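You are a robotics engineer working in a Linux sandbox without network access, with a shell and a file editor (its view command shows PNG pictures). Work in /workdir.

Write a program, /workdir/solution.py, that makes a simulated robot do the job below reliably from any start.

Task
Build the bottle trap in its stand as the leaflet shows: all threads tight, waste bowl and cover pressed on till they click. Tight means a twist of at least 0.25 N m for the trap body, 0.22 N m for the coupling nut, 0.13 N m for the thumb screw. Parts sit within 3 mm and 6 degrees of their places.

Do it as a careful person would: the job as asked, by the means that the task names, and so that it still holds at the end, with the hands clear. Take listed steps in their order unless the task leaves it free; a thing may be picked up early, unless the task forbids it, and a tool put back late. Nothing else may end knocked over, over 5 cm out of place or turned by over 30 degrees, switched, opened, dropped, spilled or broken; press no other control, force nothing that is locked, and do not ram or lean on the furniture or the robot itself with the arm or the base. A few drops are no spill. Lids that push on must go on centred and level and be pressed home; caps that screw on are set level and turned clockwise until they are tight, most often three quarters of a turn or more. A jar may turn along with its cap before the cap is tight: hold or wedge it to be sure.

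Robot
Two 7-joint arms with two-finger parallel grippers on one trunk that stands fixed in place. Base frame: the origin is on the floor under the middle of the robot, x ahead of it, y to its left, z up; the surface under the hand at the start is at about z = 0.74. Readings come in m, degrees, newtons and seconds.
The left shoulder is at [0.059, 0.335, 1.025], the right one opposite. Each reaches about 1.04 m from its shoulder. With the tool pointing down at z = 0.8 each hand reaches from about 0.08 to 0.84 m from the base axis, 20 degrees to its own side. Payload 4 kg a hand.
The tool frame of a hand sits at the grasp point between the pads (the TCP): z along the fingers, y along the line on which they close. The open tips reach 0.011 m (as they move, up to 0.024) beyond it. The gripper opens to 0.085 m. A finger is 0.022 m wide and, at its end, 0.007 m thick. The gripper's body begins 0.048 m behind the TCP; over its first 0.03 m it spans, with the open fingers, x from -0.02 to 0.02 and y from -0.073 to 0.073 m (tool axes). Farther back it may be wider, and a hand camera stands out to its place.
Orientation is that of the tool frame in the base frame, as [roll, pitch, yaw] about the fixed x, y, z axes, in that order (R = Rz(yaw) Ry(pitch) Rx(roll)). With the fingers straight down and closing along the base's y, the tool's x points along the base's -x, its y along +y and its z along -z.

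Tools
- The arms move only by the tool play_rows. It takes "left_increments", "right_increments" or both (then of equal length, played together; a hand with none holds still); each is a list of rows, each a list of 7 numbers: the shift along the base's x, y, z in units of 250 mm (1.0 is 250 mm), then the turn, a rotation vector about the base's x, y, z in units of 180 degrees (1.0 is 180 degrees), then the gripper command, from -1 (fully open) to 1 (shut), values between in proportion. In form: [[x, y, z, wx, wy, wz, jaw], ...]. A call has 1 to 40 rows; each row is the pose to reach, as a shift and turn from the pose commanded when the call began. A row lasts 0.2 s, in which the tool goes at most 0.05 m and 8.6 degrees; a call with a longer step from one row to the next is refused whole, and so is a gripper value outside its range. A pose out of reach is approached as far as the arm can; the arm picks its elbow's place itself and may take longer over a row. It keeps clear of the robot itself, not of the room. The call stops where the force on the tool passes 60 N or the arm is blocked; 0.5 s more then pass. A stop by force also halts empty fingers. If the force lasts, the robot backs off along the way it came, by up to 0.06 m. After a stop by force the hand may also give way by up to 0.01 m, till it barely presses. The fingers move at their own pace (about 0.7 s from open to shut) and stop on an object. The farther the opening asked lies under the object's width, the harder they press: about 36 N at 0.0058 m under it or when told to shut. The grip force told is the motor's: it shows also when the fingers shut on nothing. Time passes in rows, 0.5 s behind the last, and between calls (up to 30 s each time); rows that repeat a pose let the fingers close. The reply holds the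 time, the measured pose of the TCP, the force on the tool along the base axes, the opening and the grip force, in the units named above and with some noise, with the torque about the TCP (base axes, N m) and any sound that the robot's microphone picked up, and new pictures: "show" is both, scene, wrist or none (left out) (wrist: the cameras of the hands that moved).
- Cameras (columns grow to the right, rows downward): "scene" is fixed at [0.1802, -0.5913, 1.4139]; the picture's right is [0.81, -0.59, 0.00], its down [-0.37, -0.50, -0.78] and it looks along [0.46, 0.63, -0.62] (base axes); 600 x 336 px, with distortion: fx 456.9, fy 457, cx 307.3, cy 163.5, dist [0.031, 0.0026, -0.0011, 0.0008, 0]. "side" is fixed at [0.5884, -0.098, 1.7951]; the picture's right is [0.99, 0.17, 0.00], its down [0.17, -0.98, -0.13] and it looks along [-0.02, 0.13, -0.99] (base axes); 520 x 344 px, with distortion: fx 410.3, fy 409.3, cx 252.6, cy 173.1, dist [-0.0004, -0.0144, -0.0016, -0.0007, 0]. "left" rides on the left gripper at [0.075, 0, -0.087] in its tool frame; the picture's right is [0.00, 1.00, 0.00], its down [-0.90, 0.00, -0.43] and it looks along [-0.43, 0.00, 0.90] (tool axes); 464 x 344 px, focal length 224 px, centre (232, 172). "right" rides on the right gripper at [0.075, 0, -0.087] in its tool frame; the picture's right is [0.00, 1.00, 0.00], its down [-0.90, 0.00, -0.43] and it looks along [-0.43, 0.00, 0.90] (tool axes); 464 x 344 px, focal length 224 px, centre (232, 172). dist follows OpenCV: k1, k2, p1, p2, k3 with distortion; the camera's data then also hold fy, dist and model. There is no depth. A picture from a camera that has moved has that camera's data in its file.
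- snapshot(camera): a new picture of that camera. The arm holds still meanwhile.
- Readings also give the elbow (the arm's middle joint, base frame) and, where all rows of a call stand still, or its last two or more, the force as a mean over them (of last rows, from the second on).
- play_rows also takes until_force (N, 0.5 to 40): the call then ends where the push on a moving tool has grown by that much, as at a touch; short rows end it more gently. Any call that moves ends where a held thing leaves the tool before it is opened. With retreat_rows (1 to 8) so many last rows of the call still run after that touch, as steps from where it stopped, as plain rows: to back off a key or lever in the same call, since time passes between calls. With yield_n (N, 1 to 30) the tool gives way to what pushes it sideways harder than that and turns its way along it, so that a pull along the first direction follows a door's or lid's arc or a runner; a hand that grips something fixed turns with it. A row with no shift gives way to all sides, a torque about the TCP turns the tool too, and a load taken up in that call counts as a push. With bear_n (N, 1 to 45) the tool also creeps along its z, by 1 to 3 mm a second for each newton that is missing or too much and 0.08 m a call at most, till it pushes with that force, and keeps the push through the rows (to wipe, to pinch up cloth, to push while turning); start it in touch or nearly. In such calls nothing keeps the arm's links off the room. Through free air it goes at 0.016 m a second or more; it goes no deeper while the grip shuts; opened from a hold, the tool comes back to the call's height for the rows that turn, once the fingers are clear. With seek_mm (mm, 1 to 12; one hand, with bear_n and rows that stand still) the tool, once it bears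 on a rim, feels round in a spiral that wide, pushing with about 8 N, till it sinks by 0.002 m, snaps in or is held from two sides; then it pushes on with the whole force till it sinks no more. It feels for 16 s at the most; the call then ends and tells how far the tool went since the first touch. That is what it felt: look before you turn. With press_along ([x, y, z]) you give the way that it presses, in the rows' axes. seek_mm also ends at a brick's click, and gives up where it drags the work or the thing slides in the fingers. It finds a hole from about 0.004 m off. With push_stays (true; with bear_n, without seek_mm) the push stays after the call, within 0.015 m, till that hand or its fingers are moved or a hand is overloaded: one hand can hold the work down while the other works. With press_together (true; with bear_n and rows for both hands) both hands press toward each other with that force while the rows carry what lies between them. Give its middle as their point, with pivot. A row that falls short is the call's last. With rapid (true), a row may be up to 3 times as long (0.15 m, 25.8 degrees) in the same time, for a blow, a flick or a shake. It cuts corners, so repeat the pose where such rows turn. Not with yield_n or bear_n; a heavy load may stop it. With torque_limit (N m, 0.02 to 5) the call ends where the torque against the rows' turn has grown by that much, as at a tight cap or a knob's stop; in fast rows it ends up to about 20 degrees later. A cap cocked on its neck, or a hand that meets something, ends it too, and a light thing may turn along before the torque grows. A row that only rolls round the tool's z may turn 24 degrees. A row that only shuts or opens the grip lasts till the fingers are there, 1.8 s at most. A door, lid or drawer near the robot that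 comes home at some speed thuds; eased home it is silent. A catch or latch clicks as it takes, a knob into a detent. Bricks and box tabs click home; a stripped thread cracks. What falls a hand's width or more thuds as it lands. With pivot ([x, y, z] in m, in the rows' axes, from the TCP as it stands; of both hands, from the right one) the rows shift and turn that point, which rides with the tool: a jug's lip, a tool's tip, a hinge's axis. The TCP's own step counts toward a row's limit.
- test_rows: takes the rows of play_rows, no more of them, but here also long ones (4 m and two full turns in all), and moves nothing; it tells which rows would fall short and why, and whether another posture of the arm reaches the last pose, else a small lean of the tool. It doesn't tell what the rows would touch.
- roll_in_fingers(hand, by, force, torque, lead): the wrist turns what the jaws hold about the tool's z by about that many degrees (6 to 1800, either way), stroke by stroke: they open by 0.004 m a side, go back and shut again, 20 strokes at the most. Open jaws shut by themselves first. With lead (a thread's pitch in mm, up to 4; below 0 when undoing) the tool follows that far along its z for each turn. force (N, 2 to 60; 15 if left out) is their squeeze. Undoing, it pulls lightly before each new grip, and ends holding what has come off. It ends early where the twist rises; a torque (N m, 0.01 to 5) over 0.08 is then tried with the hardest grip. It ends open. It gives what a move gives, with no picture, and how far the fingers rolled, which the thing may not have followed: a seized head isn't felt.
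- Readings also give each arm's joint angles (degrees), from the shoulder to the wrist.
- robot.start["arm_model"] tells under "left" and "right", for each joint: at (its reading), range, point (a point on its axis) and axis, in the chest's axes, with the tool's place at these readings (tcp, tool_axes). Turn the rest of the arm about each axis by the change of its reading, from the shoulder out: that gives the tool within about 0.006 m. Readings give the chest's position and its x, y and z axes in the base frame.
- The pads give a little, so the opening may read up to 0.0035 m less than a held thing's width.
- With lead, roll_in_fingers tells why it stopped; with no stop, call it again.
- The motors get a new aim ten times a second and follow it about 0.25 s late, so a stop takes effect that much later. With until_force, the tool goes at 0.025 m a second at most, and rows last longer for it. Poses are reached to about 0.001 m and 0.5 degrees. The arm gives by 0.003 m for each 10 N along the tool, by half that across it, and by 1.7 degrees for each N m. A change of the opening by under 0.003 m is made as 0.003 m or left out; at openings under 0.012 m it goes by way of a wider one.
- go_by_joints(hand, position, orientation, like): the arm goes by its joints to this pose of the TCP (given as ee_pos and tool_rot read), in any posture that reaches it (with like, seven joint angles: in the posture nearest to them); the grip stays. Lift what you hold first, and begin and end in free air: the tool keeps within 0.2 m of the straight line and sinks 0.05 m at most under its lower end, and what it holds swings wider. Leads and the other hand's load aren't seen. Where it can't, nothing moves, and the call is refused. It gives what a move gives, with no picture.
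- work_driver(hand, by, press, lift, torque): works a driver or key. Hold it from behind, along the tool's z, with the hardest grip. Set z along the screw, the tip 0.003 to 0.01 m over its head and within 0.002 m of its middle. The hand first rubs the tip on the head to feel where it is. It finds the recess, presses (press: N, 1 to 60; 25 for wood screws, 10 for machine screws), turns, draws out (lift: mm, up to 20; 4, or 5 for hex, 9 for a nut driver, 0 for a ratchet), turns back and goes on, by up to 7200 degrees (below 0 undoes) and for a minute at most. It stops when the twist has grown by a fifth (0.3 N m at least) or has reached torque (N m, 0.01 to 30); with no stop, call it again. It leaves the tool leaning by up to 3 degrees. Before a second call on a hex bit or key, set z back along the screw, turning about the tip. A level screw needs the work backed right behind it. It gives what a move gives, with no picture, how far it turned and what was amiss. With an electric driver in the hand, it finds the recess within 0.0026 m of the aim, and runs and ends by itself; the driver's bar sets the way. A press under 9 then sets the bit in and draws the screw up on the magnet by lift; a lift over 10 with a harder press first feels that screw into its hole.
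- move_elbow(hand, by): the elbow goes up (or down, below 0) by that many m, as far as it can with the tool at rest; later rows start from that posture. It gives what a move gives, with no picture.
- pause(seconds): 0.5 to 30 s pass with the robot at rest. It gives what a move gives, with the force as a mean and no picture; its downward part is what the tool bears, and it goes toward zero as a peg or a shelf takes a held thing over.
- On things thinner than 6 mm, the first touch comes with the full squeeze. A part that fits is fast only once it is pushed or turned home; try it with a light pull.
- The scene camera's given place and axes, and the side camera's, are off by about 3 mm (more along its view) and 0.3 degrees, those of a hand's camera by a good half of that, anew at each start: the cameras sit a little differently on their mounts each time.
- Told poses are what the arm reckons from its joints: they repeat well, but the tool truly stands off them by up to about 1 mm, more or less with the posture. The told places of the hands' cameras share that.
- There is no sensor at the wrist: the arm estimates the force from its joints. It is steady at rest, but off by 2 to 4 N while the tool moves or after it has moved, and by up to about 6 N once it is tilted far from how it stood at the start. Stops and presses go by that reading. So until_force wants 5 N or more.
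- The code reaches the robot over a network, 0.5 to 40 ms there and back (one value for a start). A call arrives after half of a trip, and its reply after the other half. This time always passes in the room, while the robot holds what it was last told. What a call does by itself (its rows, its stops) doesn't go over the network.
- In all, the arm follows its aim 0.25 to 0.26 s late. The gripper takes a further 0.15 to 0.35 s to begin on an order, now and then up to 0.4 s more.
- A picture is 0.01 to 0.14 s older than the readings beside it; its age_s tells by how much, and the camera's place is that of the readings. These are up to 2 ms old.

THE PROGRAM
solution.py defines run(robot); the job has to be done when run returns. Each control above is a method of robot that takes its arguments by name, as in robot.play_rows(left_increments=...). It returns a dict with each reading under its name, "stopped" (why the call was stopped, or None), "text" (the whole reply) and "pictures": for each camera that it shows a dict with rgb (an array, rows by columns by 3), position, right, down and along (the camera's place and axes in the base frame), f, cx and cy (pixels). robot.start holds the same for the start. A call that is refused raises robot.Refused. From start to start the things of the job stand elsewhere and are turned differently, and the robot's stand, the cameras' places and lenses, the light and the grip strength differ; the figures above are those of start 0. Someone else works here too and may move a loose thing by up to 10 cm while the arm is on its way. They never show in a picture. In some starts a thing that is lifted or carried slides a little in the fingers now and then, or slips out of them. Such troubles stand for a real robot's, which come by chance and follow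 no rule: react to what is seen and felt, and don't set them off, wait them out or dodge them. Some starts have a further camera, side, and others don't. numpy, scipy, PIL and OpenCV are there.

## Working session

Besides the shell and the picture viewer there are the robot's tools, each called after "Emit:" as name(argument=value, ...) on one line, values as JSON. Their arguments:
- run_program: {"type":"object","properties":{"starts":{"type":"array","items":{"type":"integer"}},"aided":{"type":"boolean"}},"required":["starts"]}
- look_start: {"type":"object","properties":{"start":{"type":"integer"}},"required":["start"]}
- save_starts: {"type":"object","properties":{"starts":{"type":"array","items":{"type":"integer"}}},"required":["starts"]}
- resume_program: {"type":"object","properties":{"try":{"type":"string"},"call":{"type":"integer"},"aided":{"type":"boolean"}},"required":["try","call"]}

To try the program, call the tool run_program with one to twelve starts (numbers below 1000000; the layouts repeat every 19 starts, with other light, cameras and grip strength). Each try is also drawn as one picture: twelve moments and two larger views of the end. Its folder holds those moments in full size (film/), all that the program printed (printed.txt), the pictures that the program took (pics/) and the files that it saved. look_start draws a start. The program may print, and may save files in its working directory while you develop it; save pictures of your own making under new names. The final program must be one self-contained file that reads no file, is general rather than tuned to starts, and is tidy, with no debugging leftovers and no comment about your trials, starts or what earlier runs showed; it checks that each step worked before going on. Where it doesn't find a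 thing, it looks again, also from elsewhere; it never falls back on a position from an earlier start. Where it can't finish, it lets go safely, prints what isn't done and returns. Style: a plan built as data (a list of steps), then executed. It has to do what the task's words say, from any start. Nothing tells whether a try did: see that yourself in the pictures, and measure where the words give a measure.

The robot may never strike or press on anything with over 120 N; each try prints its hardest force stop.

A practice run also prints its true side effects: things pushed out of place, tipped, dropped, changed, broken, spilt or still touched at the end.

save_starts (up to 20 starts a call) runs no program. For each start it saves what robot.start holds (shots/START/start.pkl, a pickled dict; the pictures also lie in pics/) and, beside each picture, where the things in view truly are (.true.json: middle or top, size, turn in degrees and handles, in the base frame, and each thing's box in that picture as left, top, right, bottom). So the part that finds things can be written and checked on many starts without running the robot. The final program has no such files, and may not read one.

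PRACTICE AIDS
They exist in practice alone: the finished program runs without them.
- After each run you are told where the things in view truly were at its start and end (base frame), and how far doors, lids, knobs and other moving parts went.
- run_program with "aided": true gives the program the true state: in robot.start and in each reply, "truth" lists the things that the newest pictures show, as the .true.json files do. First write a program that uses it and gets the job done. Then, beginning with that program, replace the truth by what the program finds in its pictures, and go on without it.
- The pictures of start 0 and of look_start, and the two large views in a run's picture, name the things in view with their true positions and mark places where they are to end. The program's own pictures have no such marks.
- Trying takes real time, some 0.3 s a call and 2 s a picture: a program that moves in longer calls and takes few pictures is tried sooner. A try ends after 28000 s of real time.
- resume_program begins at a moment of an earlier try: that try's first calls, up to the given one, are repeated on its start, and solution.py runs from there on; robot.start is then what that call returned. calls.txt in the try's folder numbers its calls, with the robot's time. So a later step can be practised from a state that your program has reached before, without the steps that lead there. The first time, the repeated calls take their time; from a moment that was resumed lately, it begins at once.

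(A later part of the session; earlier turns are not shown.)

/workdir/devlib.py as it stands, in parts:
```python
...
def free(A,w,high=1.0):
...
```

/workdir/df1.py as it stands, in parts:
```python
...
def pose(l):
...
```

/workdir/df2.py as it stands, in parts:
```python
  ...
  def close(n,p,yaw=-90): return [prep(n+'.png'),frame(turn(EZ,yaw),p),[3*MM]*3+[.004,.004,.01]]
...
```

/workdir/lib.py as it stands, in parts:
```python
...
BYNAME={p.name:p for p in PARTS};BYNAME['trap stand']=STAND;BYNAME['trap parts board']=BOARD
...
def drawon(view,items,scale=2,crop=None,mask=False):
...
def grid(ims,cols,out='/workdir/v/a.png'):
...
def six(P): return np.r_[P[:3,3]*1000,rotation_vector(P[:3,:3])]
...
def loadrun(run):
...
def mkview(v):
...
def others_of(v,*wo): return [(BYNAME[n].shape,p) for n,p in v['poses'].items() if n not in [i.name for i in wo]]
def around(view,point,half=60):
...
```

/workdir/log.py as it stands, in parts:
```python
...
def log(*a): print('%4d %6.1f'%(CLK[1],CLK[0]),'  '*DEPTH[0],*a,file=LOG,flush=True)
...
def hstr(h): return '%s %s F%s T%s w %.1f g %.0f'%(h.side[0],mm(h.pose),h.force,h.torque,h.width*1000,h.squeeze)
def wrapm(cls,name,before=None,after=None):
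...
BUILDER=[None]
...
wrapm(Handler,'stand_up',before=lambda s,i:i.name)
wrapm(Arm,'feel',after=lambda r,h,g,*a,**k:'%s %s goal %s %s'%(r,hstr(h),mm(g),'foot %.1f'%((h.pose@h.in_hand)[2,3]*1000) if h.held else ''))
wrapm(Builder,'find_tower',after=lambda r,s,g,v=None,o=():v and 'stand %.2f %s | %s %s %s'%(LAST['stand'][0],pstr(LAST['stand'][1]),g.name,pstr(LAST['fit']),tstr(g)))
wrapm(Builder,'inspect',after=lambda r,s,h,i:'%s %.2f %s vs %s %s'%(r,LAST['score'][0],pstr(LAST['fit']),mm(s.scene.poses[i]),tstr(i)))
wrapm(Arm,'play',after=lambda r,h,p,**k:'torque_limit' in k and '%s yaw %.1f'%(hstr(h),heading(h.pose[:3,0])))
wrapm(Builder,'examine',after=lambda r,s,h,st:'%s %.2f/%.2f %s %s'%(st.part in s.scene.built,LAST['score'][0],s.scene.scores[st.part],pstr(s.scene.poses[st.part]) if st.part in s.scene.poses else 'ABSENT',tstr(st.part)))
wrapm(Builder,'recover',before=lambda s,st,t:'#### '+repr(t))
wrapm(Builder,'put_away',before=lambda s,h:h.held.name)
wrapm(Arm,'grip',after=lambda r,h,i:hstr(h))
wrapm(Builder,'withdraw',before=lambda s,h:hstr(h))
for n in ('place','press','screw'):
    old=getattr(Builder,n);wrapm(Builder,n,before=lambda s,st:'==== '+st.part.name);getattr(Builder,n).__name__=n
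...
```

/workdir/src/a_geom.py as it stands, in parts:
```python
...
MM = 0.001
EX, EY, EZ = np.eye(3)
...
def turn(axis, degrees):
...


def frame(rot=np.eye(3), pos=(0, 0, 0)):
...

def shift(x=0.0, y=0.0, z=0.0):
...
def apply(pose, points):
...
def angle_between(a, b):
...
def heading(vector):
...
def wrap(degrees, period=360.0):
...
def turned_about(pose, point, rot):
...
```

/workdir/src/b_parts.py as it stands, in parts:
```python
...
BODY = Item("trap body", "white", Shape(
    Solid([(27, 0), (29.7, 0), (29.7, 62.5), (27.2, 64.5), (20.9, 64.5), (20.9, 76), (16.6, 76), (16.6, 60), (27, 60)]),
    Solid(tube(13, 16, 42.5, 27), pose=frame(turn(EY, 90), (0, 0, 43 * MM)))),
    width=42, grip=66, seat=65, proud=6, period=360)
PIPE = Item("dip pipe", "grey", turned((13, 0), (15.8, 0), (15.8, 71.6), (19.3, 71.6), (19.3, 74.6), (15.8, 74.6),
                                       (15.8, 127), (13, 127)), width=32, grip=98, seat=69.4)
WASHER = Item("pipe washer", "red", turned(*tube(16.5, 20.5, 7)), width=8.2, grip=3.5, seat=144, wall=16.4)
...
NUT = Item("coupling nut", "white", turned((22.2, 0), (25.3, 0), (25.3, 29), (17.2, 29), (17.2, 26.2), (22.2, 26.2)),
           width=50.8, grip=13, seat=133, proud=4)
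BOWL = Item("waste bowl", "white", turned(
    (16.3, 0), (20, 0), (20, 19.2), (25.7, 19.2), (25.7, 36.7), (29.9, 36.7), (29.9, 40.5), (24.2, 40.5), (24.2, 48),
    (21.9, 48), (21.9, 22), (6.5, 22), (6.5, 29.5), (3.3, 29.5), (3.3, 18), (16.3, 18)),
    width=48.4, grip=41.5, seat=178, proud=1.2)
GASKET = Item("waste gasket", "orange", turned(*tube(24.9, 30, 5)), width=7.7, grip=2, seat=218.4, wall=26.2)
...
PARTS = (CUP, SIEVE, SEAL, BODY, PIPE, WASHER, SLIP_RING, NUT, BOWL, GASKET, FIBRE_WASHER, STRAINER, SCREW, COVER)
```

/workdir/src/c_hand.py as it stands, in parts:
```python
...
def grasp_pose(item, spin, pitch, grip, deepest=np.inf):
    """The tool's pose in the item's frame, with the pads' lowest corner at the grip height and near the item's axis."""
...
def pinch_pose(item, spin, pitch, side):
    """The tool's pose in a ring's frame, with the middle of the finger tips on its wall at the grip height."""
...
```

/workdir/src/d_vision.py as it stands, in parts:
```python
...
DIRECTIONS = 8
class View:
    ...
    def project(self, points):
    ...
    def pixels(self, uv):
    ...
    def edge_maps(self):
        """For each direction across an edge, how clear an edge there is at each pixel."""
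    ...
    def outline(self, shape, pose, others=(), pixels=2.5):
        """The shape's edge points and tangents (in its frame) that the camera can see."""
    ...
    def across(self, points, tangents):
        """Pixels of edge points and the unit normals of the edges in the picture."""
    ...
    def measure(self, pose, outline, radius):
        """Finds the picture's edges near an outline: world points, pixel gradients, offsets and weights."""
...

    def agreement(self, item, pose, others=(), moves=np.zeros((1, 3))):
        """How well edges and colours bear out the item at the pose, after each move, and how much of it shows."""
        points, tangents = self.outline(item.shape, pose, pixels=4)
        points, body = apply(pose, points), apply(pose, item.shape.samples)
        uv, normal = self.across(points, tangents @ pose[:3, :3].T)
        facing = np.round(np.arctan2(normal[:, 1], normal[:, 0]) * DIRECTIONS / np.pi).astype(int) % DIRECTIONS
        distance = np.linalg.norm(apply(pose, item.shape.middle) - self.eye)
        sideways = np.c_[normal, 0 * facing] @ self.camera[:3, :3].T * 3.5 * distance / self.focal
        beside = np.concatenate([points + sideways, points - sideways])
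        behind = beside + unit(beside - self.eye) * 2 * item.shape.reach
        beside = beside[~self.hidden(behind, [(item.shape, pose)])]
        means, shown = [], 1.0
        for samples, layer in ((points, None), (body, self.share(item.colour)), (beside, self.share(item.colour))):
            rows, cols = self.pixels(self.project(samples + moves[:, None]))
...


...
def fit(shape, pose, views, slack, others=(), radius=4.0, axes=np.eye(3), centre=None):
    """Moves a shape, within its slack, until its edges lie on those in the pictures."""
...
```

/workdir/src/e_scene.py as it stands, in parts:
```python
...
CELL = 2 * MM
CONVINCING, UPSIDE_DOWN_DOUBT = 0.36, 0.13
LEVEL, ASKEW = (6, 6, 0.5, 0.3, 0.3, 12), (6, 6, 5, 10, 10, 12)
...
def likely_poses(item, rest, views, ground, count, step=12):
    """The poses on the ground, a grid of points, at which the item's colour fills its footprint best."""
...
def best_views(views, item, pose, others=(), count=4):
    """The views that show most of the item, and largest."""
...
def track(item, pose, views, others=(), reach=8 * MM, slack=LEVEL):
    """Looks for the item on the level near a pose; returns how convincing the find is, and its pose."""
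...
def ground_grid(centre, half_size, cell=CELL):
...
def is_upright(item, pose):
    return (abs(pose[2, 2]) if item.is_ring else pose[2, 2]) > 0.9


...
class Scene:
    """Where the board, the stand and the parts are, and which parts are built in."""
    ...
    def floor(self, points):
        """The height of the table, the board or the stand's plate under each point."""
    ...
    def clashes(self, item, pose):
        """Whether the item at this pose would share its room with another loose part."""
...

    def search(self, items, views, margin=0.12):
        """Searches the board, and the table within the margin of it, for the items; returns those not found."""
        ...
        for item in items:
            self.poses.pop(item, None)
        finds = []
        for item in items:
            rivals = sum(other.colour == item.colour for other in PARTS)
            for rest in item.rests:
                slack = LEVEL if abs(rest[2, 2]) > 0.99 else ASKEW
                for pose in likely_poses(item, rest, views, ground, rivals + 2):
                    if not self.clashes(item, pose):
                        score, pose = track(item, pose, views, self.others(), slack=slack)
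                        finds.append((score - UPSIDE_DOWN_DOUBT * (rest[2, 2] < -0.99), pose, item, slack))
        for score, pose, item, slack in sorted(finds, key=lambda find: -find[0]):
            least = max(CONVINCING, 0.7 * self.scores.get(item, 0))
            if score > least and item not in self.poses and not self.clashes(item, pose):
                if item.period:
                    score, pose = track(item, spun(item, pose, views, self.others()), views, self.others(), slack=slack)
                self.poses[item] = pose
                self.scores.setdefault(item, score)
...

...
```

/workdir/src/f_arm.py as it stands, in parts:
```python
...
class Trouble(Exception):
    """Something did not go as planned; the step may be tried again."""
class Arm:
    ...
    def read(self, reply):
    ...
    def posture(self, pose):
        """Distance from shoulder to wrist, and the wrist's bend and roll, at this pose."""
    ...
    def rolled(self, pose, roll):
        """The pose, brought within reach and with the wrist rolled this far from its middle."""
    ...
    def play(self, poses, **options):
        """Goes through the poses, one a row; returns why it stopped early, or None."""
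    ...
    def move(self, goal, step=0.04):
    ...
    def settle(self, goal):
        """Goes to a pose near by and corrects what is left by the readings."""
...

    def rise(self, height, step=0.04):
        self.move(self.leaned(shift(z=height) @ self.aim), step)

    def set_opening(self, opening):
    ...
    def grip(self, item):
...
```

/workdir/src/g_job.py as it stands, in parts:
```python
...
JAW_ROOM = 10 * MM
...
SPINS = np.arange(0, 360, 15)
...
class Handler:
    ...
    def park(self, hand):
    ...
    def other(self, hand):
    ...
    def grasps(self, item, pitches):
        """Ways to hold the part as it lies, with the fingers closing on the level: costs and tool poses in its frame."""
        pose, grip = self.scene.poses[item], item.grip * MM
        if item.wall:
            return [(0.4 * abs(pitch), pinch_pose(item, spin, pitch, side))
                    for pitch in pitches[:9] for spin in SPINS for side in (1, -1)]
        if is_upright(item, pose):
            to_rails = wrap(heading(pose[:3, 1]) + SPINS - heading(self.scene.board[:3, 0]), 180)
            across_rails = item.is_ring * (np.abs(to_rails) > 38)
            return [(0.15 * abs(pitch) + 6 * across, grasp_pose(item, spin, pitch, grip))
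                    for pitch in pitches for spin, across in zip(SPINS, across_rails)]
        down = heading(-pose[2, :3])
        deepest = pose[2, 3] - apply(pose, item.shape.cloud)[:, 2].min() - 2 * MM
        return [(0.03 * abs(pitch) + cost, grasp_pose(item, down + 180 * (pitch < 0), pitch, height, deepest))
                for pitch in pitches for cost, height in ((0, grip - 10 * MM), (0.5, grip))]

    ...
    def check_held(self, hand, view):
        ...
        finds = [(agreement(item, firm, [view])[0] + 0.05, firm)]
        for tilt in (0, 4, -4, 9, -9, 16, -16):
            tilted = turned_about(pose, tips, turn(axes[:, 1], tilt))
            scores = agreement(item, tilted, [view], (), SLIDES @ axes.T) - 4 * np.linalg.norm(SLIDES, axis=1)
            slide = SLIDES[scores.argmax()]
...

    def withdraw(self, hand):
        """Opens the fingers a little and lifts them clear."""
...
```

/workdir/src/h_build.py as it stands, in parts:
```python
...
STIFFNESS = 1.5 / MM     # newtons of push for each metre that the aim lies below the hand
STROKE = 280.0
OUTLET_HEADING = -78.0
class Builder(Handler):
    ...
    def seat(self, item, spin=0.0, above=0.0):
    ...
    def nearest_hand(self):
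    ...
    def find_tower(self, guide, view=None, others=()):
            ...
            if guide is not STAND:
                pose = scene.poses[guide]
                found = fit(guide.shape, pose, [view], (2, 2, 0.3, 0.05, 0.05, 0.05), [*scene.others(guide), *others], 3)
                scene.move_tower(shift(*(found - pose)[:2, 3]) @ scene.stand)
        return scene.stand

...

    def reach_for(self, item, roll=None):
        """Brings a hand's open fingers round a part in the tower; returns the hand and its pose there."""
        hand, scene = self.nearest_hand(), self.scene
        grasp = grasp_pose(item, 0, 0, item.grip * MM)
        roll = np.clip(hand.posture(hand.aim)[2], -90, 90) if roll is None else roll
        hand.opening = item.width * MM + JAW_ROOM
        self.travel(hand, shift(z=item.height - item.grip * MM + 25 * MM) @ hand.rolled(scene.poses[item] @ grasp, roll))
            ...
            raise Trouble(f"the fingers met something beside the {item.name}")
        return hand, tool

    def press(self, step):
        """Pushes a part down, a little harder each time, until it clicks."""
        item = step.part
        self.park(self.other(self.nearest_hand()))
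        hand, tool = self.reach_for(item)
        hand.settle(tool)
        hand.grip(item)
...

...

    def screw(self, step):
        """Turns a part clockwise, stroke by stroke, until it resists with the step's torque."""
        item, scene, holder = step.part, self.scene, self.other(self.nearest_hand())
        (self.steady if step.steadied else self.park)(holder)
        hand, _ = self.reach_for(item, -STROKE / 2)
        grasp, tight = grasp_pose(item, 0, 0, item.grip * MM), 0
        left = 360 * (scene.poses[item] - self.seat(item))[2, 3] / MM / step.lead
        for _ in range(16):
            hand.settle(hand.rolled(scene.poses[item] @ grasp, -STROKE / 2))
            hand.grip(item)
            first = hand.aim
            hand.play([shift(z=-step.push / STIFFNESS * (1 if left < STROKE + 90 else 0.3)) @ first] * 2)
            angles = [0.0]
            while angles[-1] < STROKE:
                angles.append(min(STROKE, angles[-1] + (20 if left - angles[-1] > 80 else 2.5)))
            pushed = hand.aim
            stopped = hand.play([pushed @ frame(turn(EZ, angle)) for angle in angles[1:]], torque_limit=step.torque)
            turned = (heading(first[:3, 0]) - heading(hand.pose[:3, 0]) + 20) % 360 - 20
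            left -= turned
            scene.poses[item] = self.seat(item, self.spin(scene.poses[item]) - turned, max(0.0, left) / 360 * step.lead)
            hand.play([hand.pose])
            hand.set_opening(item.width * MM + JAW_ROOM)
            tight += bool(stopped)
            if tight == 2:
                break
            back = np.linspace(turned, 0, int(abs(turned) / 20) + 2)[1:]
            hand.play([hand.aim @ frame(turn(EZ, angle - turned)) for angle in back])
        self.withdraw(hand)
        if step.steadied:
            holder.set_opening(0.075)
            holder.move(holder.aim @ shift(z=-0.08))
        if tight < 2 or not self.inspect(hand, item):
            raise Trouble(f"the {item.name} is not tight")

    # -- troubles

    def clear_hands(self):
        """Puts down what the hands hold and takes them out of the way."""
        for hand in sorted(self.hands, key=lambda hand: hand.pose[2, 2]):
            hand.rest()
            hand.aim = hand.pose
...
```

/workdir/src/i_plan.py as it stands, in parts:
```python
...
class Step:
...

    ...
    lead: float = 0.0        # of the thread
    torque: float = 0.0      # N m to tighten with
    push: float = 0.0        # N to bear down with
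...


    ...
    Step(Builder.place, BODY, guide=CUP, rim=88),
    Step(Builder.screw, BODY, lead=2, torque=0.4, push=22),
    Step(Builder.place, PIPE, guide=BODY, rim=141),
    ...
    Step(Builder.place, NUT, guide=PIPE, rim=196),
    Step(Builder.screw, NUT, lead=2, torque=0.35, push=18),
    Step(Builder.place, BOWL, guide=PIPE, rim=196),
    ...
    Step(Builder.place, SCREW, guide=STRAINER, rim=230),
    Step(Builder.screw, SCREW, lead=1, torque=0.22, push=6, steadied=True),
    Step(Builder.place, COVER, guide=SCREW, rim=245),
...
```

Emit:
resume_program(try="042_start7", call=374, aided=true)

```text
start 7: the program ran to its end; ended at 558 s after 48 calls; force stops 0; side effects: none; picture: runs/043_start7/film.png
truly, at the start (base frame, m): trap cup middle [0.461, 0.131, 0.785], turned -90.0 degrees; hair sieve middle [0.46, 0.032, 0.78], turned -22.0 degrees; cup seal middle [0.641, 0.131, 0.765], turned -90.0 degrees; dip pipe middle [0.551, 0.221, 0.819], turned -90.0 degrees; pipe washer middle [0.461, 0.221, 0.766], turned -90.0 degrees; slip ring middle [0.461, 0.306, 0.765], turned -90.0 degrees; waste gasket middle [0.551, -0.129, 0.765], turned -90.0 degrees; fibre washer middle [0.641, -0.129, 0.765], turned -90.0 degrees; waste strainer middle [0.478, -0.285, 0.765], turned -161.0 degrees; trap body middle [0.641, 0.241, 0.794], turned 90.0 degrees; coupling nut middle [0.544, 0.335, 0.77], turned 14.0 degrees; waste bowl middle [0.461, -0.129, 0.78], turned -90.0 degrees; thumb screw middle [0.492, -0.203, 0.765], turned -143.0 degrees; waste cover middle [0.59, -0.21, 0.765], turned 71.0 degrees; trap stand middle [0.586, 0.001, 0.773], turned -90.0 degrees; trap parts board middle [0.546, 0.001, 0.759], turned -90.0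 degrees
truly, at the end (base frame, m): trap cup middle [0.587, 0.004, 0.805], turned -34.0 degrees; hair sieve middle [0.587, 0.003, 0.819], turned -12.0 degrees; cup seal middle [0.587, 0.003, 0.818], turned -96.0 degrees; dip pipe middle [0.551, 0.221, 0.819], turned -90.0 degrees; pipe washer middle [0.461, 0.221, 0.766], turned -90.0 degrees; slip ring middle [0.461, 0.306, 0.765], turned -90.0 degrees; waste gasket middle [0.551, -0.129, 0.765], turned -90.0 degrees; fibre washer middle [0.641, -0.129, 0.765], turned -90.0 degrees; waste strainer middle [0.478, -0.285, 0.765], turned -161.0 degrees; trap body middle [0.588, -0.016, 0.859], turned -87.0 degrees; coupling nut middle [0.544, 0.335, 0.77], turned 14.0 degrees; waste bowl middle [0.461, -0.129, 0.78], turned -90.0 degrees; thumb screw middle [0.494, -0.205, 0.765], turned -54.0 degrees; waste cover middle [0.59, -0.21, 0.765], turned 71.0 degrees; trap stand middle [0.587, 0.003, 0.773], turned -92.0 degrees; trap parts board middle [0.546, 0.001, 0.759], turned -90.0 degrees
truly, parts that move: brown mailer left inner wall turns from 90 (shut) to 0 (open) degrees: 0 at the start, 0 to 0 on the way, 0 at the end; brown mailer left front ear turns from 90 (shut) to 0 (open) degrees: -0 at the start, -0 to -0 on the way, -0 at the end
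[]
4 yaw -81.0 z 907.4 F [-4.  -3.9 14.4] T [0.05 0.22 0.36] [-85.0, -33.0, 14.0] []
5 yaw -82.6 z 907.2 F [-3.1 -2.7 14.6] T [-0.06  0.26  0.52] [-85.0, -33.0, 14.0] []
6 yaw -83.9 z 907.2 F [-1.7 -1.5 14.5] T [-0.16  0.46  0.52] [-86.0, -33.0, 14.0] []
7 yaw -85.7 z 907.5 F [-2.5 -3.1 14.7] T [-0.15  0.57  0.62] [-86.0, -33.0, 14.0] []
8 yaw -87.2 z 907.5 F [-3.7 -4.3 14.6] T [-0.05  0.4   0.49] [-86.0, -33.0, 14.0] []
9 yaw -88.7 z 907.2 F [-1.8 -4.1 16. ] T [-0.13  0.59  0.42] [-86.0, -33.0, 14.0] []
10 yaw -90.1 z 907.2 F [-2.4 -3.5 15.9] T [-0.37  0.49  0.41] [-86.0, -33.0, 14.0] []
11 yaw -91.8 z 907.2 F [-2.3 -5.2 14.9] T [-0.01  0.43  0.47] [-86.0, -33.0, 14.0] []
12 yaw -93.5 z 907.3 F [-2.2 -6.  15.6] T [0.   0.58 0.35] [-86.0, -33.0, 14.0] []
13 yaw -94.9 z 907.4 F [-2.7 -6.4 15.2] T [-0.19  0.75  0.38] [-86.0, -33.0, 14.0] []
14 yaw -96.3 z 907.4 F [-2.9 -6.6 16.2] T [-0.16  0.73  0.48] [-86.0, -33.0, 14.0] []
15 yaw -97.4 z 907.4 F [-3.4 -6.4 15.1] T [-0.31  0.69  0.55] [-87.0, -33.0, 14.0] []
rest [-3.2 -6.5 15.7] [-0.29  0.72  0.54]
rest [-3.1 -6.4 15.4] [-0.27  0.72  0.53]
rest [-2.9 -6.3 15.3] [-0.29  0.75  0.51]
rest [-3.2 -6.1 15.4] [-0.31  0.7   0.5 ]
rest3 [-3.  -6.2 15.3] [-0.24  0.69  0.46]
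clock: 547.3
left_ee_pos: [0.3701, 0.4491, 1.1002]
left_tool_rot: [-179.7, -0.1, -71.0]
left_force: [-1.4, -1.1, -0.4]
left_mean force: [-1.26, -1.09, -0.41]
left_ft_torque: [0.14, -0.05, 0.1]
left_width: 0.052
left_grasp_force: 0.0
left_joint angles: [-18.1, 2.5, 3.4, 94.0, -0.2, 83.3, 92.5]
left_elbow: [0.0759, 0.341, 1.4451]
right_ee_pos: [0.5867, -0.0007, 0.9074]
right_tool_rot: [-180.0, 0.0, -97.6]
right_force: [-3.0, -6.2, 15.3]
right_mean force: [-2.96, -6.21, 15.39]
right_ft_torque: [-0.24, 0.69, 0.46]
right_width: 0.0412
right_grasp_force: 34.7
right_joint angles: [52.9, 56.3, 55.0, 57.6, -43.3, 84.0, -106.4]
right_elbow: [0.279, -0.0531, 1.2541]
chest position: [-0.0003, -0.0002, 1.0247]
chest axes: [[1.0, 0.0, 0.0004], [0.0, 1.0, 0.0002], [-0.0004, -0.0002, 1.0]]
up [-2.3 -5.9 12.3] [-0.26  0.67  0.45] yaw -97.6
up [-1.2 -4.2  7.9] [-0.21  0.7   0.33] yaw -97.8
up [ 0.4 -3.   3.3] [-0.15  0.55  0.26] yaw -97.9
up [ 0.7 -1.8 -0.1] [-0.24  0.37  0.07] yaw -98.3
open [ 1.7  0.2 -1. ] [-0.03  0.13 -0.25] yaw -98.8
open [ 1.5  0.1 -1.1] [-0.02  0.1  -0.25] yaw -98.8
open [ 1.5  0.3 -1. ] [-0.05  0.1  -0.25] yaw -98.8
open [ 1.6  0.1 -1. ] [-0.01  0.13 -0.25] yaw -98.8
open [ 1.6  0.3 -1. ] [-0.05  0.13 -0.25] yaw -98.8
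[-87.0, -34.0, 14.0]
```

```bash
cd /workdir; head -7 runs/043_start7/printed.txt
```

```text
start r [587.1   2.5 907.8] F [-3.2 -2.1 16.7] T [ 0.04  0.18 -0.02] w 41.6 g 36 q567 [-40.6  82.6 -84.4] model 0.654 75 -107 sw -42
0 yaw -75.7 z 907.7 F [-4.6 -4.1 15.7] T [0.1  0.27 0.02] [-81.0, -32.0, 14.0] []
1 yaw -77.1 z 907.7 F [-3.5 -4.2 16.7] T [0.2  0.45 0.14] [-82.0, -33.0, 14.0] []
2 yaw -78.2 z 907.6 F [-2.8 -3.5 16.9] T [0.11 0.51 0.21] [-83.0, -33.0, 14.0] []
3 yaw -79.7 z 907.6 F [-3.5 -5.1 15.1] T [0.25 0.44 0.27] [-85.0, -33.0, 14.0] []
4 yaw -81.0 z 907.4 F [-4.  -3.9 14.4] T [0.05 0.22 0.36] [-85.0, -33.0, 14.0] []
5 yaw -82.6 z 907.2 F [-3.1 -2.7 14.6] T [-0.06  0.26  0.52] [-85.0, -33.0, 14.0] []
```

```bash
cd /workdir; cat > t1.py <<'E'
from lib import *
V=loadrun('042');ims=[]
for call in (457-4,586,628,835):
    v=[v for v in V if abs(v['call']-call)<=1][0];w=mkview(v)
    P=v['poses']['dip pipe'];oth=others_of(v,PIPE)+[(BYNAME[v['held']].shape,w.tool@v['in_hand'])]
    f=fit(PIPE.shape,P,[w],(2,2,0.3,0.05,0.05,0.05),oth,3)
    print(call,P[:3,3]*1000,f[:3,3]*1000,v['truth']['dip pipe']['centre'])
    c=around(w,P[:3,3]+[0,0,0.12],50)
    ims+=[drawon(w,[],scale=5,crop=c),drawon(w,[(PIPE.shape,f)],scale=5,crop=c)]
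grid(ims,4)
E
python t1.py
```

```text
453 [585.859   0.112 825.412] [586.859   0.423 825.455] [0.587, 0.001, 0.888]
586 [586.859   0.423 825.412] [587.574   1.12  825.407] [0.587, 0.002, 0.888]
628 [587.574   1.12  825.412] [587.305   0.232 825.454] [0.587, 0.001, 0.888]
835 [585.822   1.264 825.412] [585.177   0.948 825.406] [0.587, 0.002, 0.888]
```

View /workdir/v/a.png

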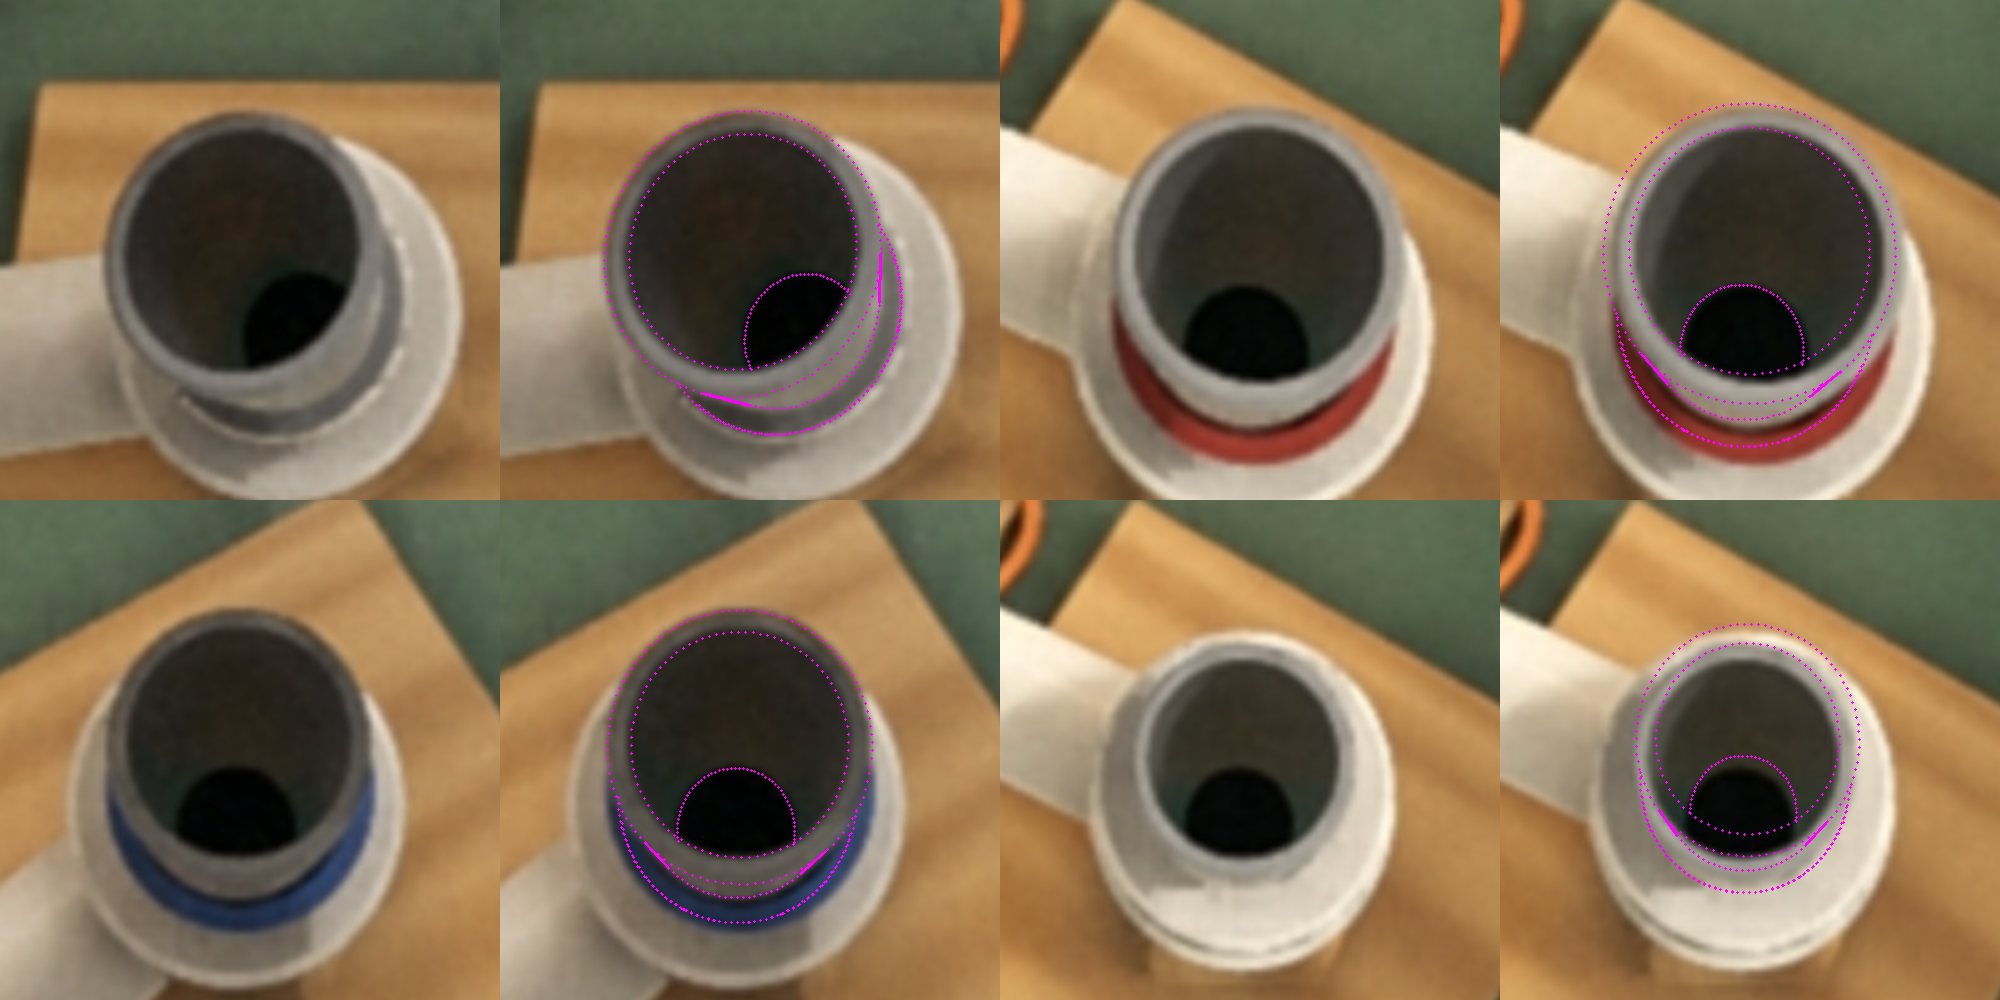

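```bash
cd /workdir; python - <<'E'
p='/workdir/src/d_vision.py';s=open(p).read()
def rep(a,b):
    global s
    assert a in s,a
    s=s.replace(a,b)
rep('''    def agreement(self, item, pose, others=(), moves=np.zeros((1, 3))):
''','''    def edge_layers(self, normal):
        return np.round(np.arctan2(normal[:, 1], normal[:, 0]) * DIRECTIONS / np.pi).astype(int) % DIRECTIONS

    def clearest(self, shape, pose, others, moves):
        """The pose, after that one of the moves which puts the shape's edges on the clearest ones in the picture."""
        points, tangents = self.outline(shape, pose, others)
        points = apply(pose, points)
        layers = self.edge_layers(self.across(points, tangents @ pose[:3, :3].T)[1])
        at = self.pixels(self.project(points + moves[:, None]))
        return shift(*moves[np.sum(self.edge_maps[(layers, *at)] * self.free[at], 1).argmax()]) @ pose

    def agreement(self, item, pose, others=(), moves=np.zeros((1, 3))):
''')
rep('''        facing = np.round(np.arctan2(normal[:, 1], normal[:, 0]) * DIRECTIONS / np.pi).astype(int) % DIRECTIONS
''','''        facing = self.edge_layers(normal)
''')
open(p,'w').write(s)
E
cat > t2.py <<'E'
from lib import *
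import sys
runs=sys.argv[1:]
acc={}
moves=ground_grid((0,0,0),(3.1*MM,3.1*MM),0.5*MM).reshape(-1,3)
for run in runs:
  for v in loadrun(run):
    w=None
    for n,P in v['poses'].items():
        it=BYNAME[n];t=v['truth'].get(n)
        if abs(P[2,2])<0.999 or not t or v['call']<45: continue
        if np.linalg.norm(apply(P,EZ*it.height)-v['told'][:3,3])>0.2: continue
        if np.linalg.norm(np.array(t['centre'])[:2]-P[:2,3])>(0.025 if it is BODY else 0.003) or t['tilt']>1: continue
        w=w or mkview(v)
        oth=others_of(v,it)+([(BYNAME[v['held']].shape,w.tool@v['in_hand'])] if v['held'] in BYNAME else [])
        P=P.copy();P[2,3]=t['foot_top_z'][0] if abs(P[2,3]-t['foot_top_z'][0])>0.001 else P[2,3]
        if w.agreement(it,P,oth)[1][0]<0.3: continue
        P=w.clearest(it.shape,P,oth,moves)
        P=fit(it.shape,P,[w],(2,2,0.3,0.05,0.05,2),oth,2)
        ol=w.outline(it.shape,P,oth)
        pts,g,off,wt=w.measure(P,ol,2.0)
        r=np.hypot(*ol[0][:,:2].T);rad=(np.c_[ol[0][:,:2]/r[:,None],0*r])@P[:3,:3].T
        J=np.c_[np.sum(g*rad,1),g[:,2]]*MM
        for (r0,z0) in it.shape.solids[0].outline:
            m=(abs(r-r0)<1e-5)&(abs(ol[0][:,2]-z0)<1e-5)
            if m.any():
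                A=acc.setdefault((n,round(r0/MM,1),round(z0/MM,1)),[np.zeros((2,2)),np.zeros(2),0,0])
                A[0]+=(J[m].T*wt[m])@J[m];A[1]+=J[m].T@(wt[m]*off[m]);A[2]+=wt[m].sum();A[3]+=m.sum()
for k,A in sorted(acc.items()):
    if A[2]>20: print(k,'dr %.2f'%(A[1][0]/A[0][0,0]),'dr,dz',np.linalg.solve(A[0]+np.eye(2)*3,A[1]).round(2),'w %.0f/%d'%(A[2],A[3]))
E
time python t2.py 042
```

```text
('coupling nut', np.float64(17.2), np.float64(26.2)) dr -0.02 dr,dz [-0.16  0.6 ] w 75/239
('coupling nut', np.float64(17.2), np.float64(29.0)) dr -0.17 dr,dz [-0.28  0.67] w 122/418
('coupling nut', np.float64(22.2), np.float64(0.0)) dr 0.30 dr,dz [0.19 0.2 ] w 24/88
('coupling nut', np.float64(25.3), np.float64(0.0)) dr 0.07 dr,dz [0.16 0.49] w 210/355
('coupling nut', np.float64(25.3), np.float64(29.0)) dr 0.18 dr,dz [ 0.2  -0.11] w 365/738
('cup seal', np.float64(26.6), np.float64(0.0)) dr 0.27 dr,dz [0.17 0.41] w 39/117
('cup seal', np.float64(26.6), np.float64(5.0)) dr 0.07 dr,dz [ 0.05 -0.24] w 136/251
('cup seal', np.float64(30.0), np.float64(0.0)) dr -0.20 dr,dz [-0.06  0.58] w 101/191
('cup seal', np.float64(30.0), np.float64(5.0)) dr -0.02 dr,dz [-0.01 -0.16] w 161/339
('dip pipe', np.float64(13.0), np.float64(0.0)) dr 0.29 dr,dz [0.27 0.03] w 60/79
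('dip pipe', np.float64(13.0), np.float64(127.0)) dr 0.13 dr,dz [0.19 0.55] w 368/926
('dip pipe', np.float64(15.8), np.float64(0.0)) dr 0.07 dr,dz [0.07 0.02] w 42/112
('dip pipe', np.float64(15.8), np.float64(74.6)) dr 0.05 dr,dz [0.07 0.11] w 162/293
('dip pipe', np.float64(15.8), np.float64(127.0)) dr 0.08 dr,dz [0.07 0.07] w 474/1047
('dip pipe', np.float64(19.3), np.float64(71.6)) dr -0.00 dr,dz [0.08 0.35] w 197/364
('dip pipe', np.float64(19.3), np.float64(74.6)) dr 0.19 dr,dz [0.22 0.18] w 184/401
('fibre washer', np.float64(24.7), np.float64(4.0)) dr -0.01 dr,dz [ 0.02 -0.19] w 59/94
('fibre washer', np.float64(30.0), np.float64(4.0)) dr 0.04 dr,dz [0.04 0.  ] w 71/114
('hair sieve', np.float64(19.4), np.float64(2.0)) dr 0.13 dr,dz [ 0.14 -0.05] w 73/195
('hair sieve', np.float64(19.4), np.float64(49.0)) dr 0.09 dr,dz [ 0.1 -0.2] w 410/671
('hair sieve', np.float64(22.5), np.float64(0.0)) dr -0.11 dr,dz [-0.07  0.13] w 21/93
('hair sieve', np.float64(22.5), np.float64(49.0)) dr 0.04 dr,dz [0.04 0.32] w 430/780
('pipe washer', np.float64(16.5), np.float64(0.0)) dr 0.08 dr,dz [0.05 0.27] w 33/80
('pipe washer', np.float64(16.5), np.float64(7.0)) dr 0.06 dr,dz [0.06 0.02] w 112/190
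('pipe washer', np.float64(20.5), np.float64(0.0)) dr -0.00 dr,dz [-0.02 -0.12] w 127/167
('pipe washer', np.float64(20.5), np.float64(7.0)) dr 0.03 dr,dz [ 0.03 -0.04] w 172/289
('slip ring', np.float64(16.6), np.float64(0.0)) dr 0.08 dr,dz [-0.05  0.51] w 78/165
('slip ring', np.float64(16.6), np.float64(5.0)) dr 0.05 dr,dz [ 0.05 -0.15] w 224/320
('slip ring', np.float64(20.5), np.float64(0.0)) dr -0.04 dr,dz [-0.    0.12] w 134/224
('slip ring', np.float64(20.5), np.float64(5.0)) dr 0.08 dr,dz [0.08 0.01] w 326/434
('trap body', np.float64(16.6), np.float64(60.0)) dr 0.28 dr,dz [0.17 0.25] w 73/133
('trap body', np.float64(16.6), np.float64(76.0)) dr -0.14 dr,dz [-0.12 -0.29] w 166/276
('trap body', np.float64(20.9), np.float64(64.5)) dr 0.11 dr,dz [0.11 0.01] w 119/227
('trap body', np.float64(20.9), np.float64(76.0)) dr 0.10 dr,dz [0.1  0.01] w 231/488
('trap body', np.float64(27.2), np.float64(64.5)) dr 0.23 dr,dz [ 0.23 -0.08] w 488/881
('trap body', np.float64(29.7), np.float64(0.0)) dr 0.04 dr,dz [0.11 0.47] w 265/444
('trap body', np.float64(29.7), np.float64(62.5)) dr 0.02 dr,dz [0.01 0.34] w 780/1065
('trap cup', np.float64(23.3), np.float64(19.0)) dr 0.00 dr,dz [-0.12  0.45] w 162/238
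('trap cup', np.float64(23.3), np.float64(58.0)) dr -0.03 dr,dz [-0.05 -0.36] w 273/621
('trap cup', np.float64(26.1), np.float64(40.6)) dr 0.07 dr,dz [0.08 0.08] w 266/489
('trap cup', np.float64(26.1), np.float64(58.0)) dr 0.05 dr,dz [ 0.06 -0.11] w 423/872
('trap cup', np.float64(29.6), np.float64(15.4)) dr 0.02 dr,dz [0.11 0.46] w 430/532
('trap cup', np.float64(29.6), np.float64(40.6)) dr 0.08 dr,dz [ 0.07 -0.09] w 485/766
('waste bowl', np.float64(3.3), np.float64(29.5)) dr 0.14 dr,dz [0.14 0.4 ] w 116/292
('waste bowl', np.float64(6.5), np.float64(22.0)) dr 0.32 dr,dz [ 0.28 -0.15] w 66/240
('waste bowl', np.float64(6.5), np.float64(29.5)) dr 0.13 dr,dz [0.17 0.23] w 137/582
('waste bowl', np.float64(20.0), np.float64(0.0)) dr 0.10 dr,dz [ 0.08 -0.07] w 297/351
('waste bowl', np.float64(21.9), np.float64(22.0)) dr 0.23 dr,dz [0.11 0.43] w 324/1030
('waste bowl', np.float64(21.9), np.float64(48.0)) dr 0.15 dr,dz [0.15 0.03] w 1110/2014
('waste bowl', np.float64(24.2), np.float64(40.5)) dr 0.06 dr,dz [ 0.01 -0.26] w 410/913
('waste bowl', np.float64(24.2), np.float64(48.0)) dr 0.11 dr,dz [ 0.11 -0.01] w 1142/2226
('waste bowl', np.float64(25.7), np.float64(19.2)) dr 0.01 dr,dz [0.21 0.73] w 227/540
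('waste bowl', np.float64(29.9), np.float64(36.7)) dr 0.12 dr,dz [ 0.1  -0.16] w 412/1007
('waste bowl', np.float64(29.9), np.float64(40.5)) dr 0.13 dr,dz [0.12 0.03] w 1369/2506
('waste cover', np.float64(25.9), np.float64(18.8)) dr 0.32 dr,dz [0.29 0.17] w 30/100
('waste cover', np.float64(29.0), np.float64(11.2)) dr 0.16 dr,dz [0.16 0.08] w 22/36
('waste cover', np.float64(29.0), np.float64(15.7)) dr 0.27 dr,dz [ 0.31 -0.25] w 26/112
('waste gasket', np.float64(24.9), np.float64(0.0)) dr 0.06 dr,dz [-0.01  0.55] w 53/132
('waste gasket', np.float64(24.9), np.float64(5.0)) dr -0.03 dr,dz [-0.01 -0.25] w 110/167
('waste gasket', np.float64(30.0), np.float64(0.0)) dr -0.08 dr,dz [-0.07  0.07] w 47/73
('waste gasket', np.float64(30.0), np.float64(5.0)) dr 0.02 dr,dz [ 0.03 -0.03] w 155/202
real	0m14.982s
user	0m14.017s
sys	0m1.119s
```

```bash
cd /workdir; python - <<'E'
def edit(p):
    global s,path
    if p is None or 'path' in globals(): open(path,'w').write(s)
    if p: path='/workdir/src/'+p;s=open(path).read()
def rep(a,b):
    global s
    assert a in s,a
    s=s.replace(a,b)
def between(a,b,new):
    global s
    i=s.index(a);j=s.index(b,i);s=s[:i]+new+s[j:]
edit('b_parts.py')
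rep('turned((13, 0), (15.8, 0)','turned((13.3, 0), (15.8, 0)');rep('(15.8, 127), (13, 127))','(15.8, 127), (13.3, 127))')
rep('(27.2, 64.5)','(27.4, 64.5)');rep('(21.9, 48), (21.9, 22)','(22.1, 48), (22.1, 22)')
rep('seat=133, proud=4','seat=131, proud=6')
edit('e_scene.py')
rep('''    def search(self, items, views, margin=0.12):''','''    def leaning(self, item, pose, views):
        """The best find near a pose for a part that has fallen and may lean on something, or lie on it."""
        views, others, options = best_views(views, item, pose), self.others(), []
        moves = np.array(list(itertools.product(range(-12, 13, 3), range(-12, 13, 3), (0, 4, 8)))) * MM
        for tilt, side in [(0, 0), *itertools.product((10, 22, 36, 52), range(0, 360, 40))]:
            tilted = turned_about(pose, apply(pose, item.shape.middle), turn(turn(EZ, side)[:, 0], tilt))
            points = apply(tilted, item.shape.cloud)
            tilted = shift(z=self.floor(points).min() - points[:, 2].min()) @ tilted
            tried = moves if tilt else np.concatenate([moves + EZ * height * MM for height in range(0, 60, 12)])
            scores = agreement(item, tilted, views, others, tried)
            options.append((scores.max(), shift(*tried[scores.argmax()]) @ tilted))
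        best = sorted(options, key=lambda option: -option[0])[:3]
        return max((track(item, pose, views, others, 2 * MM, ASKEW) for _, pose in best), key=lambda find: find[0])

    def search(self, items, views, margin=0.12):''')
between('        finds = []\n        for item in items:','        for score, pose, item, slack in sorted','''        finds = []
        for item in items:
            rivals, own = sum(other.colour == item.colour for other in PARTS), []
            for rest in item.rests:
                slack = LEVEL if abs(rest[2, 2]) > 0.99 else ASKEW
                for pose in likely_poses(item, rest, views, ground, rivals + 2):
                    if not self.clashes(item, pose):
                        own.append((*track(item, pose, views, self.others(), slack=slack), item, slack))
            own.sort(key=lambda find: -find[0])
            if own and own[0][0] < max(0.9 * self.scores.get(item, 0), CONVINCING):
                leaning = [self.leaning(item, find[1], views) for find in own[:3]]
                own += [(score - LEANING_DOUBT, pose, item, ASKEW) for score, pose in leaning]
            finds += [(score - UPSIDE_DOWN_DOUBT * (item not in self.scores and pose[2, 2] < -0.9), pose, *rest)
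                      for score, pose, *rest in own]
''')
rep('CONVINCING, UPSIDE_DOWN_DOUBT = 0.36, 0.13','CONVINCING, UPSIDE_DOWN_DOUBT, LEANING_DOUBT = 0.36, 0.13, 0.03')
rep("else pose[2, 2]) > 0.9","else pose[2, 2]) > 0.75")
edit('g_job.py')
between('        pose, grip = self.scene.poses[item], item.grip * MM\n','        deepest = ','''        pose, grip = self.scene.poses[item], item.grip * MM
        down = heading(-pose[2, :3])
        spins = [spin for spin in down + SPINS if abs(pose[2, :3] @ turn(EZ, spin)[:, 1]) < 0.1]
        if item.wall:
            return [(0.4 * abs(pitch), pinch_pose(item, spin, pitch, side))
                    for pitch in pitches[:9] for spin in spins for side in (1, -1)]
        if is_upright(item, pose):
            to_rails = wrap(heading(pose[:3, 1]) + np.array(spins) - heading(self.scene.board[:3, 0]), 180)
            across_rails = item.is_ring * (np.abs(to_rails) > 38)
            return [(0.15 * abs(pitch) + 6 * across, grasp_pose(item, spin, pitch, grip + raised * MM))
                    for pitch in pitches for spin, across in zip(spins, across_rails) for raised in [0]]
''')
rep(''', grasp_pose(item, spin, pitch, grip + raised * MM))
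                    for pitch in pitches for spin, across in zip(spins, across_rails) for raised in [0]]''',''', grasp_pose(item, spin, pitch, grip))
                    for pitch in pitches for spin, across in zip(spins, across_rails)]''')
rep('''        for tilt in (0, 4, -4, 9, -9, 16, -16):
            tilted = turned_about(pose, tips, turn(axes[:, 1], tilt))
''','''        for tilt, droop in itertools.product((0, 4, -4, 9, -9, 16, -16), (0, 4, -4) if item.wall else (0,)):
            tilted = turned_about(pose, tips, turn(axes[:, 1], tilt) @ turn(axes[:, 0], droop))
''')
edit('h_build.py')
rep('''                pose = scene.poses[guide]
                found = fit(guide.shape, pose, [view], (2, 2, 0.3, 0.05, 0.05, 0.05), [*scene.others(guide), *others], 3)
''','''                pose, others = scene.poses[guide], [*scene.others(guide), *others]
                found = view.clearest(guide.shape, pose, others, ground_grid((0, 0, 0), (4 * MM, 4 * MM), 0.5 * MM).reshape(-1, 3))
                found = fit(guide.shape, found, [view], (1, 1, 0.3, 0.05, 0.05, 0.05), others, 2)
''')
rep('''    def reach_for(self, item, roll=None):
        """Brings a hand's open fingers round a part in the tower; returns the hand and its pose there."""
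        hand, scene = self.nearest_hand(), self.scene
        grasp = grasp_pose(item, 0, 0, item.grip * MM)
        roll = np.clip(hand.posture(hand.aim)[2], -90, 90) if roll is None else roll
''','''    def reach_for(self, hand, item, roll):
        """Brings the open fingers round a part in the tower; returns the pose in which they are to close."""
        scene, grasp = self.scene, grasp_pose(item, 0, 0, item.grip * MM)
''')
rep("        return hand, tool\n","        return tool\n")
rep('''        item = step.part
        self.park(self.other(self.nearest_hand()))
        hand, tool = self.reach_for(item)
''','''        item, hand = step.part, self.nearest_hand()
        self.park(self.other(hand))
        tool = self.reach_for(hand, item, np.clip(hand.posture(hand.aim)[2], -90, 90))
''')
between('    def screw(self, step):','    # -- troubles','''    def screw(self, step):
        """Turns a part clockwise, stroke by stroke, until it has twice borne well over the twist that it needs."""
        hand, proofs = self.nearest_hand(), 0
        holder = self.other(hand)
        (self.steady if step.steadied else self.park)(holder)
        self.reach_for(hand, step.part, -STROKE / 2)
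        for _ in range(16):
            proofs += self.stroke(hand, step) > 1.3 * step.torque
            if proofs == 2:
                break
        self.withdraw(hand)
        if step.steadied:
            holder.set_opening(0.075)
            holder.move(holder.aim @ shift(z=-0.08))
        if proofs < 2 or self.degrees_left(step) > 180:
            raise Trouble(f"the {step.part.name} is not tight")

    def degrees_left(self, step):
        return 360 * (self.scene.poses[step.part] - self.seat(step.part))[2, 3] / MM / step.lead

    def stroke(self, hand, step):
        """Turns back, grips, turns on and lets go; returns the twist that the part bore at the end."""
        item, scene, left = step.part, self.scene, self.degrees_left(step)
        length = min(STROKE, left + 90)
        start = hand.rolled(scene.poses[item] @ grasp_pose(item, 0, 0, item.grip * MM), -STROKE / 2)
        hand.roll(-STROKE / 2 - hand.posture(hand.aim)[2], 20)
        hand.settle(start)
        hand.grip(item)
        fast, slack, held = np.clip(left - 60, 0, length), hand.torque[2], None

        def bear(share):
            hand.play([shift(z=-share * step.push / STIFFNESS) @ hand.pose] * 2)

        bear(0.3)
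        stopped = hand.roll(fast, 20, torque_limit=0.6)
        if fast < length and not stopped:
            bear(1)
            stopped = hand.roll(length - fast, 2.5, torque_limit=1.5 * step.torque)
        if stopped or length > left:
            bear(1)
            for _ in range(10):
                hand.play([hand.aim @ frame(turn(EZ, 1.5))] * 3)
                if hand.torque[2] - slack > 2.1 * step.torque:
                    break
            held = hand.torque[2]
        turned = (heading(start[:3, 0]) - heading(hand.pose[:3, 0]) + 20) % 360 - 20
        scene.poses[item] = self.seat(item, self.spin(scene.poses[item]) - turned, max(0.0, left - turned) / 360 * step.lead)
        hand.play([hand.pose])
        hand.set_opening(item.width * MM + JAW_ROOM)
        return 0.0 if held is None else held - hand.torque[2]

''')
rep('STROKE = 280.0','STROKE = 270.0')
edit('f_arm.py')
rep('''    def rise(self''','''    def roll(self, degrees, step, **options):
        """Rolls the tool round its own axis; returns why it stopped early, or None."""
        angles = np.linspace(0, degrees, int(np.ceil(abs(degrees) / step)) + 1)[1:]
        return self.play([self.aim @ frame(turn(EZ, angle)) for angle in angles], **options)

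    def rise(self''')
edit('i_plan.py')
rep("torque: float = 0.0      # N m to tighten with","torque: float = 0.0      # N m from which the thread is tight")
rep("torque=0.4, push=22","torque=0.25, push=24");rep("torque=0.35, push=18","torque=0.22, push=22");rep("torque=0.22, push=6","torque=0.13, push=6")
edit(None)
p='/workdir/log.py';s=open(p).read()
s=s.replace("wrapm(Arm,'play',after=lambda r,h,p,**k:'torque_limit' in k and '%s yaw %.1f'%(hstr(h),heading(h.pose[:3,0])))\n","wrapm(Builder,'stroke',after=lambda r,s,h,st:'twist %.2f left %.0f %s yaw %.1f'%(r,s.degrees_left(st),hstr(h),heading(h.pose[:3,0])))\n")
s=s.replace("wrapm(Arm,'grip',after=lambda r,h,i:hstr(h))","wrapm(Arm,'grip',after=lambda r,h,i:i not in BUILDER[0].scene.built and hstr(h))")
s=s.replace("wrapm(Builder,'withdraw',before=lambda s,h:hstr(h))\n","")
s=s.replace("wrapm(Arm,'feel',after=lambda r,h,g,*a,**k:'%s","wrapm(Arm,'feel',after=lambda r,h,g,*a,**k:(r or h.held) and '%s")
open(p,'w').write(s)
E
cat > edit.py <<'E'
s=None;path=None
def edit(p):
    global s,path
    if path: open(path,'w').write(s)
    path=p and ('/workdir/'+p if p=='log.py' else '/workdir/src/'+p);s=path and open(path).read()
def rep(a,b):
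    global s
    assert a in s,a
    s=s.replace(a,b)
def between(a,b,new):
    global s
    i=s.index(a);j=s.index(b,i) if b else len(s);s=s[:i]+new+s[j:]
E
cat > t1.py <<'E'
from lib import *
V=loadrun('042');vs=[v for v in V if 896<v['call']<912][:4]
sc=Scene(vs[0]['board'],vs[0]['stand']);sc.poses={BYNAME[n]:p for n,p in vs[0]['poses'].items()};sc.scores[GASKET]=0.61
t=time.time();print(sc.search([GASKET],[mkview(v) for v in vs],0.2),time.time()-t)
P=sc.poses[GASKET];print(six(P),angle_between(P[:3,2],EZ),agreement(GASKET,P,[mkview(v) for v in vs],sc.others(GASKET)))
E
python t1.py; ./mk3.sh
```

```text
[] 3.3835105895996094
[491.143  39.523 766.325   0.265 -21.     -0.171] 21.00121463680129 [0.617]
```

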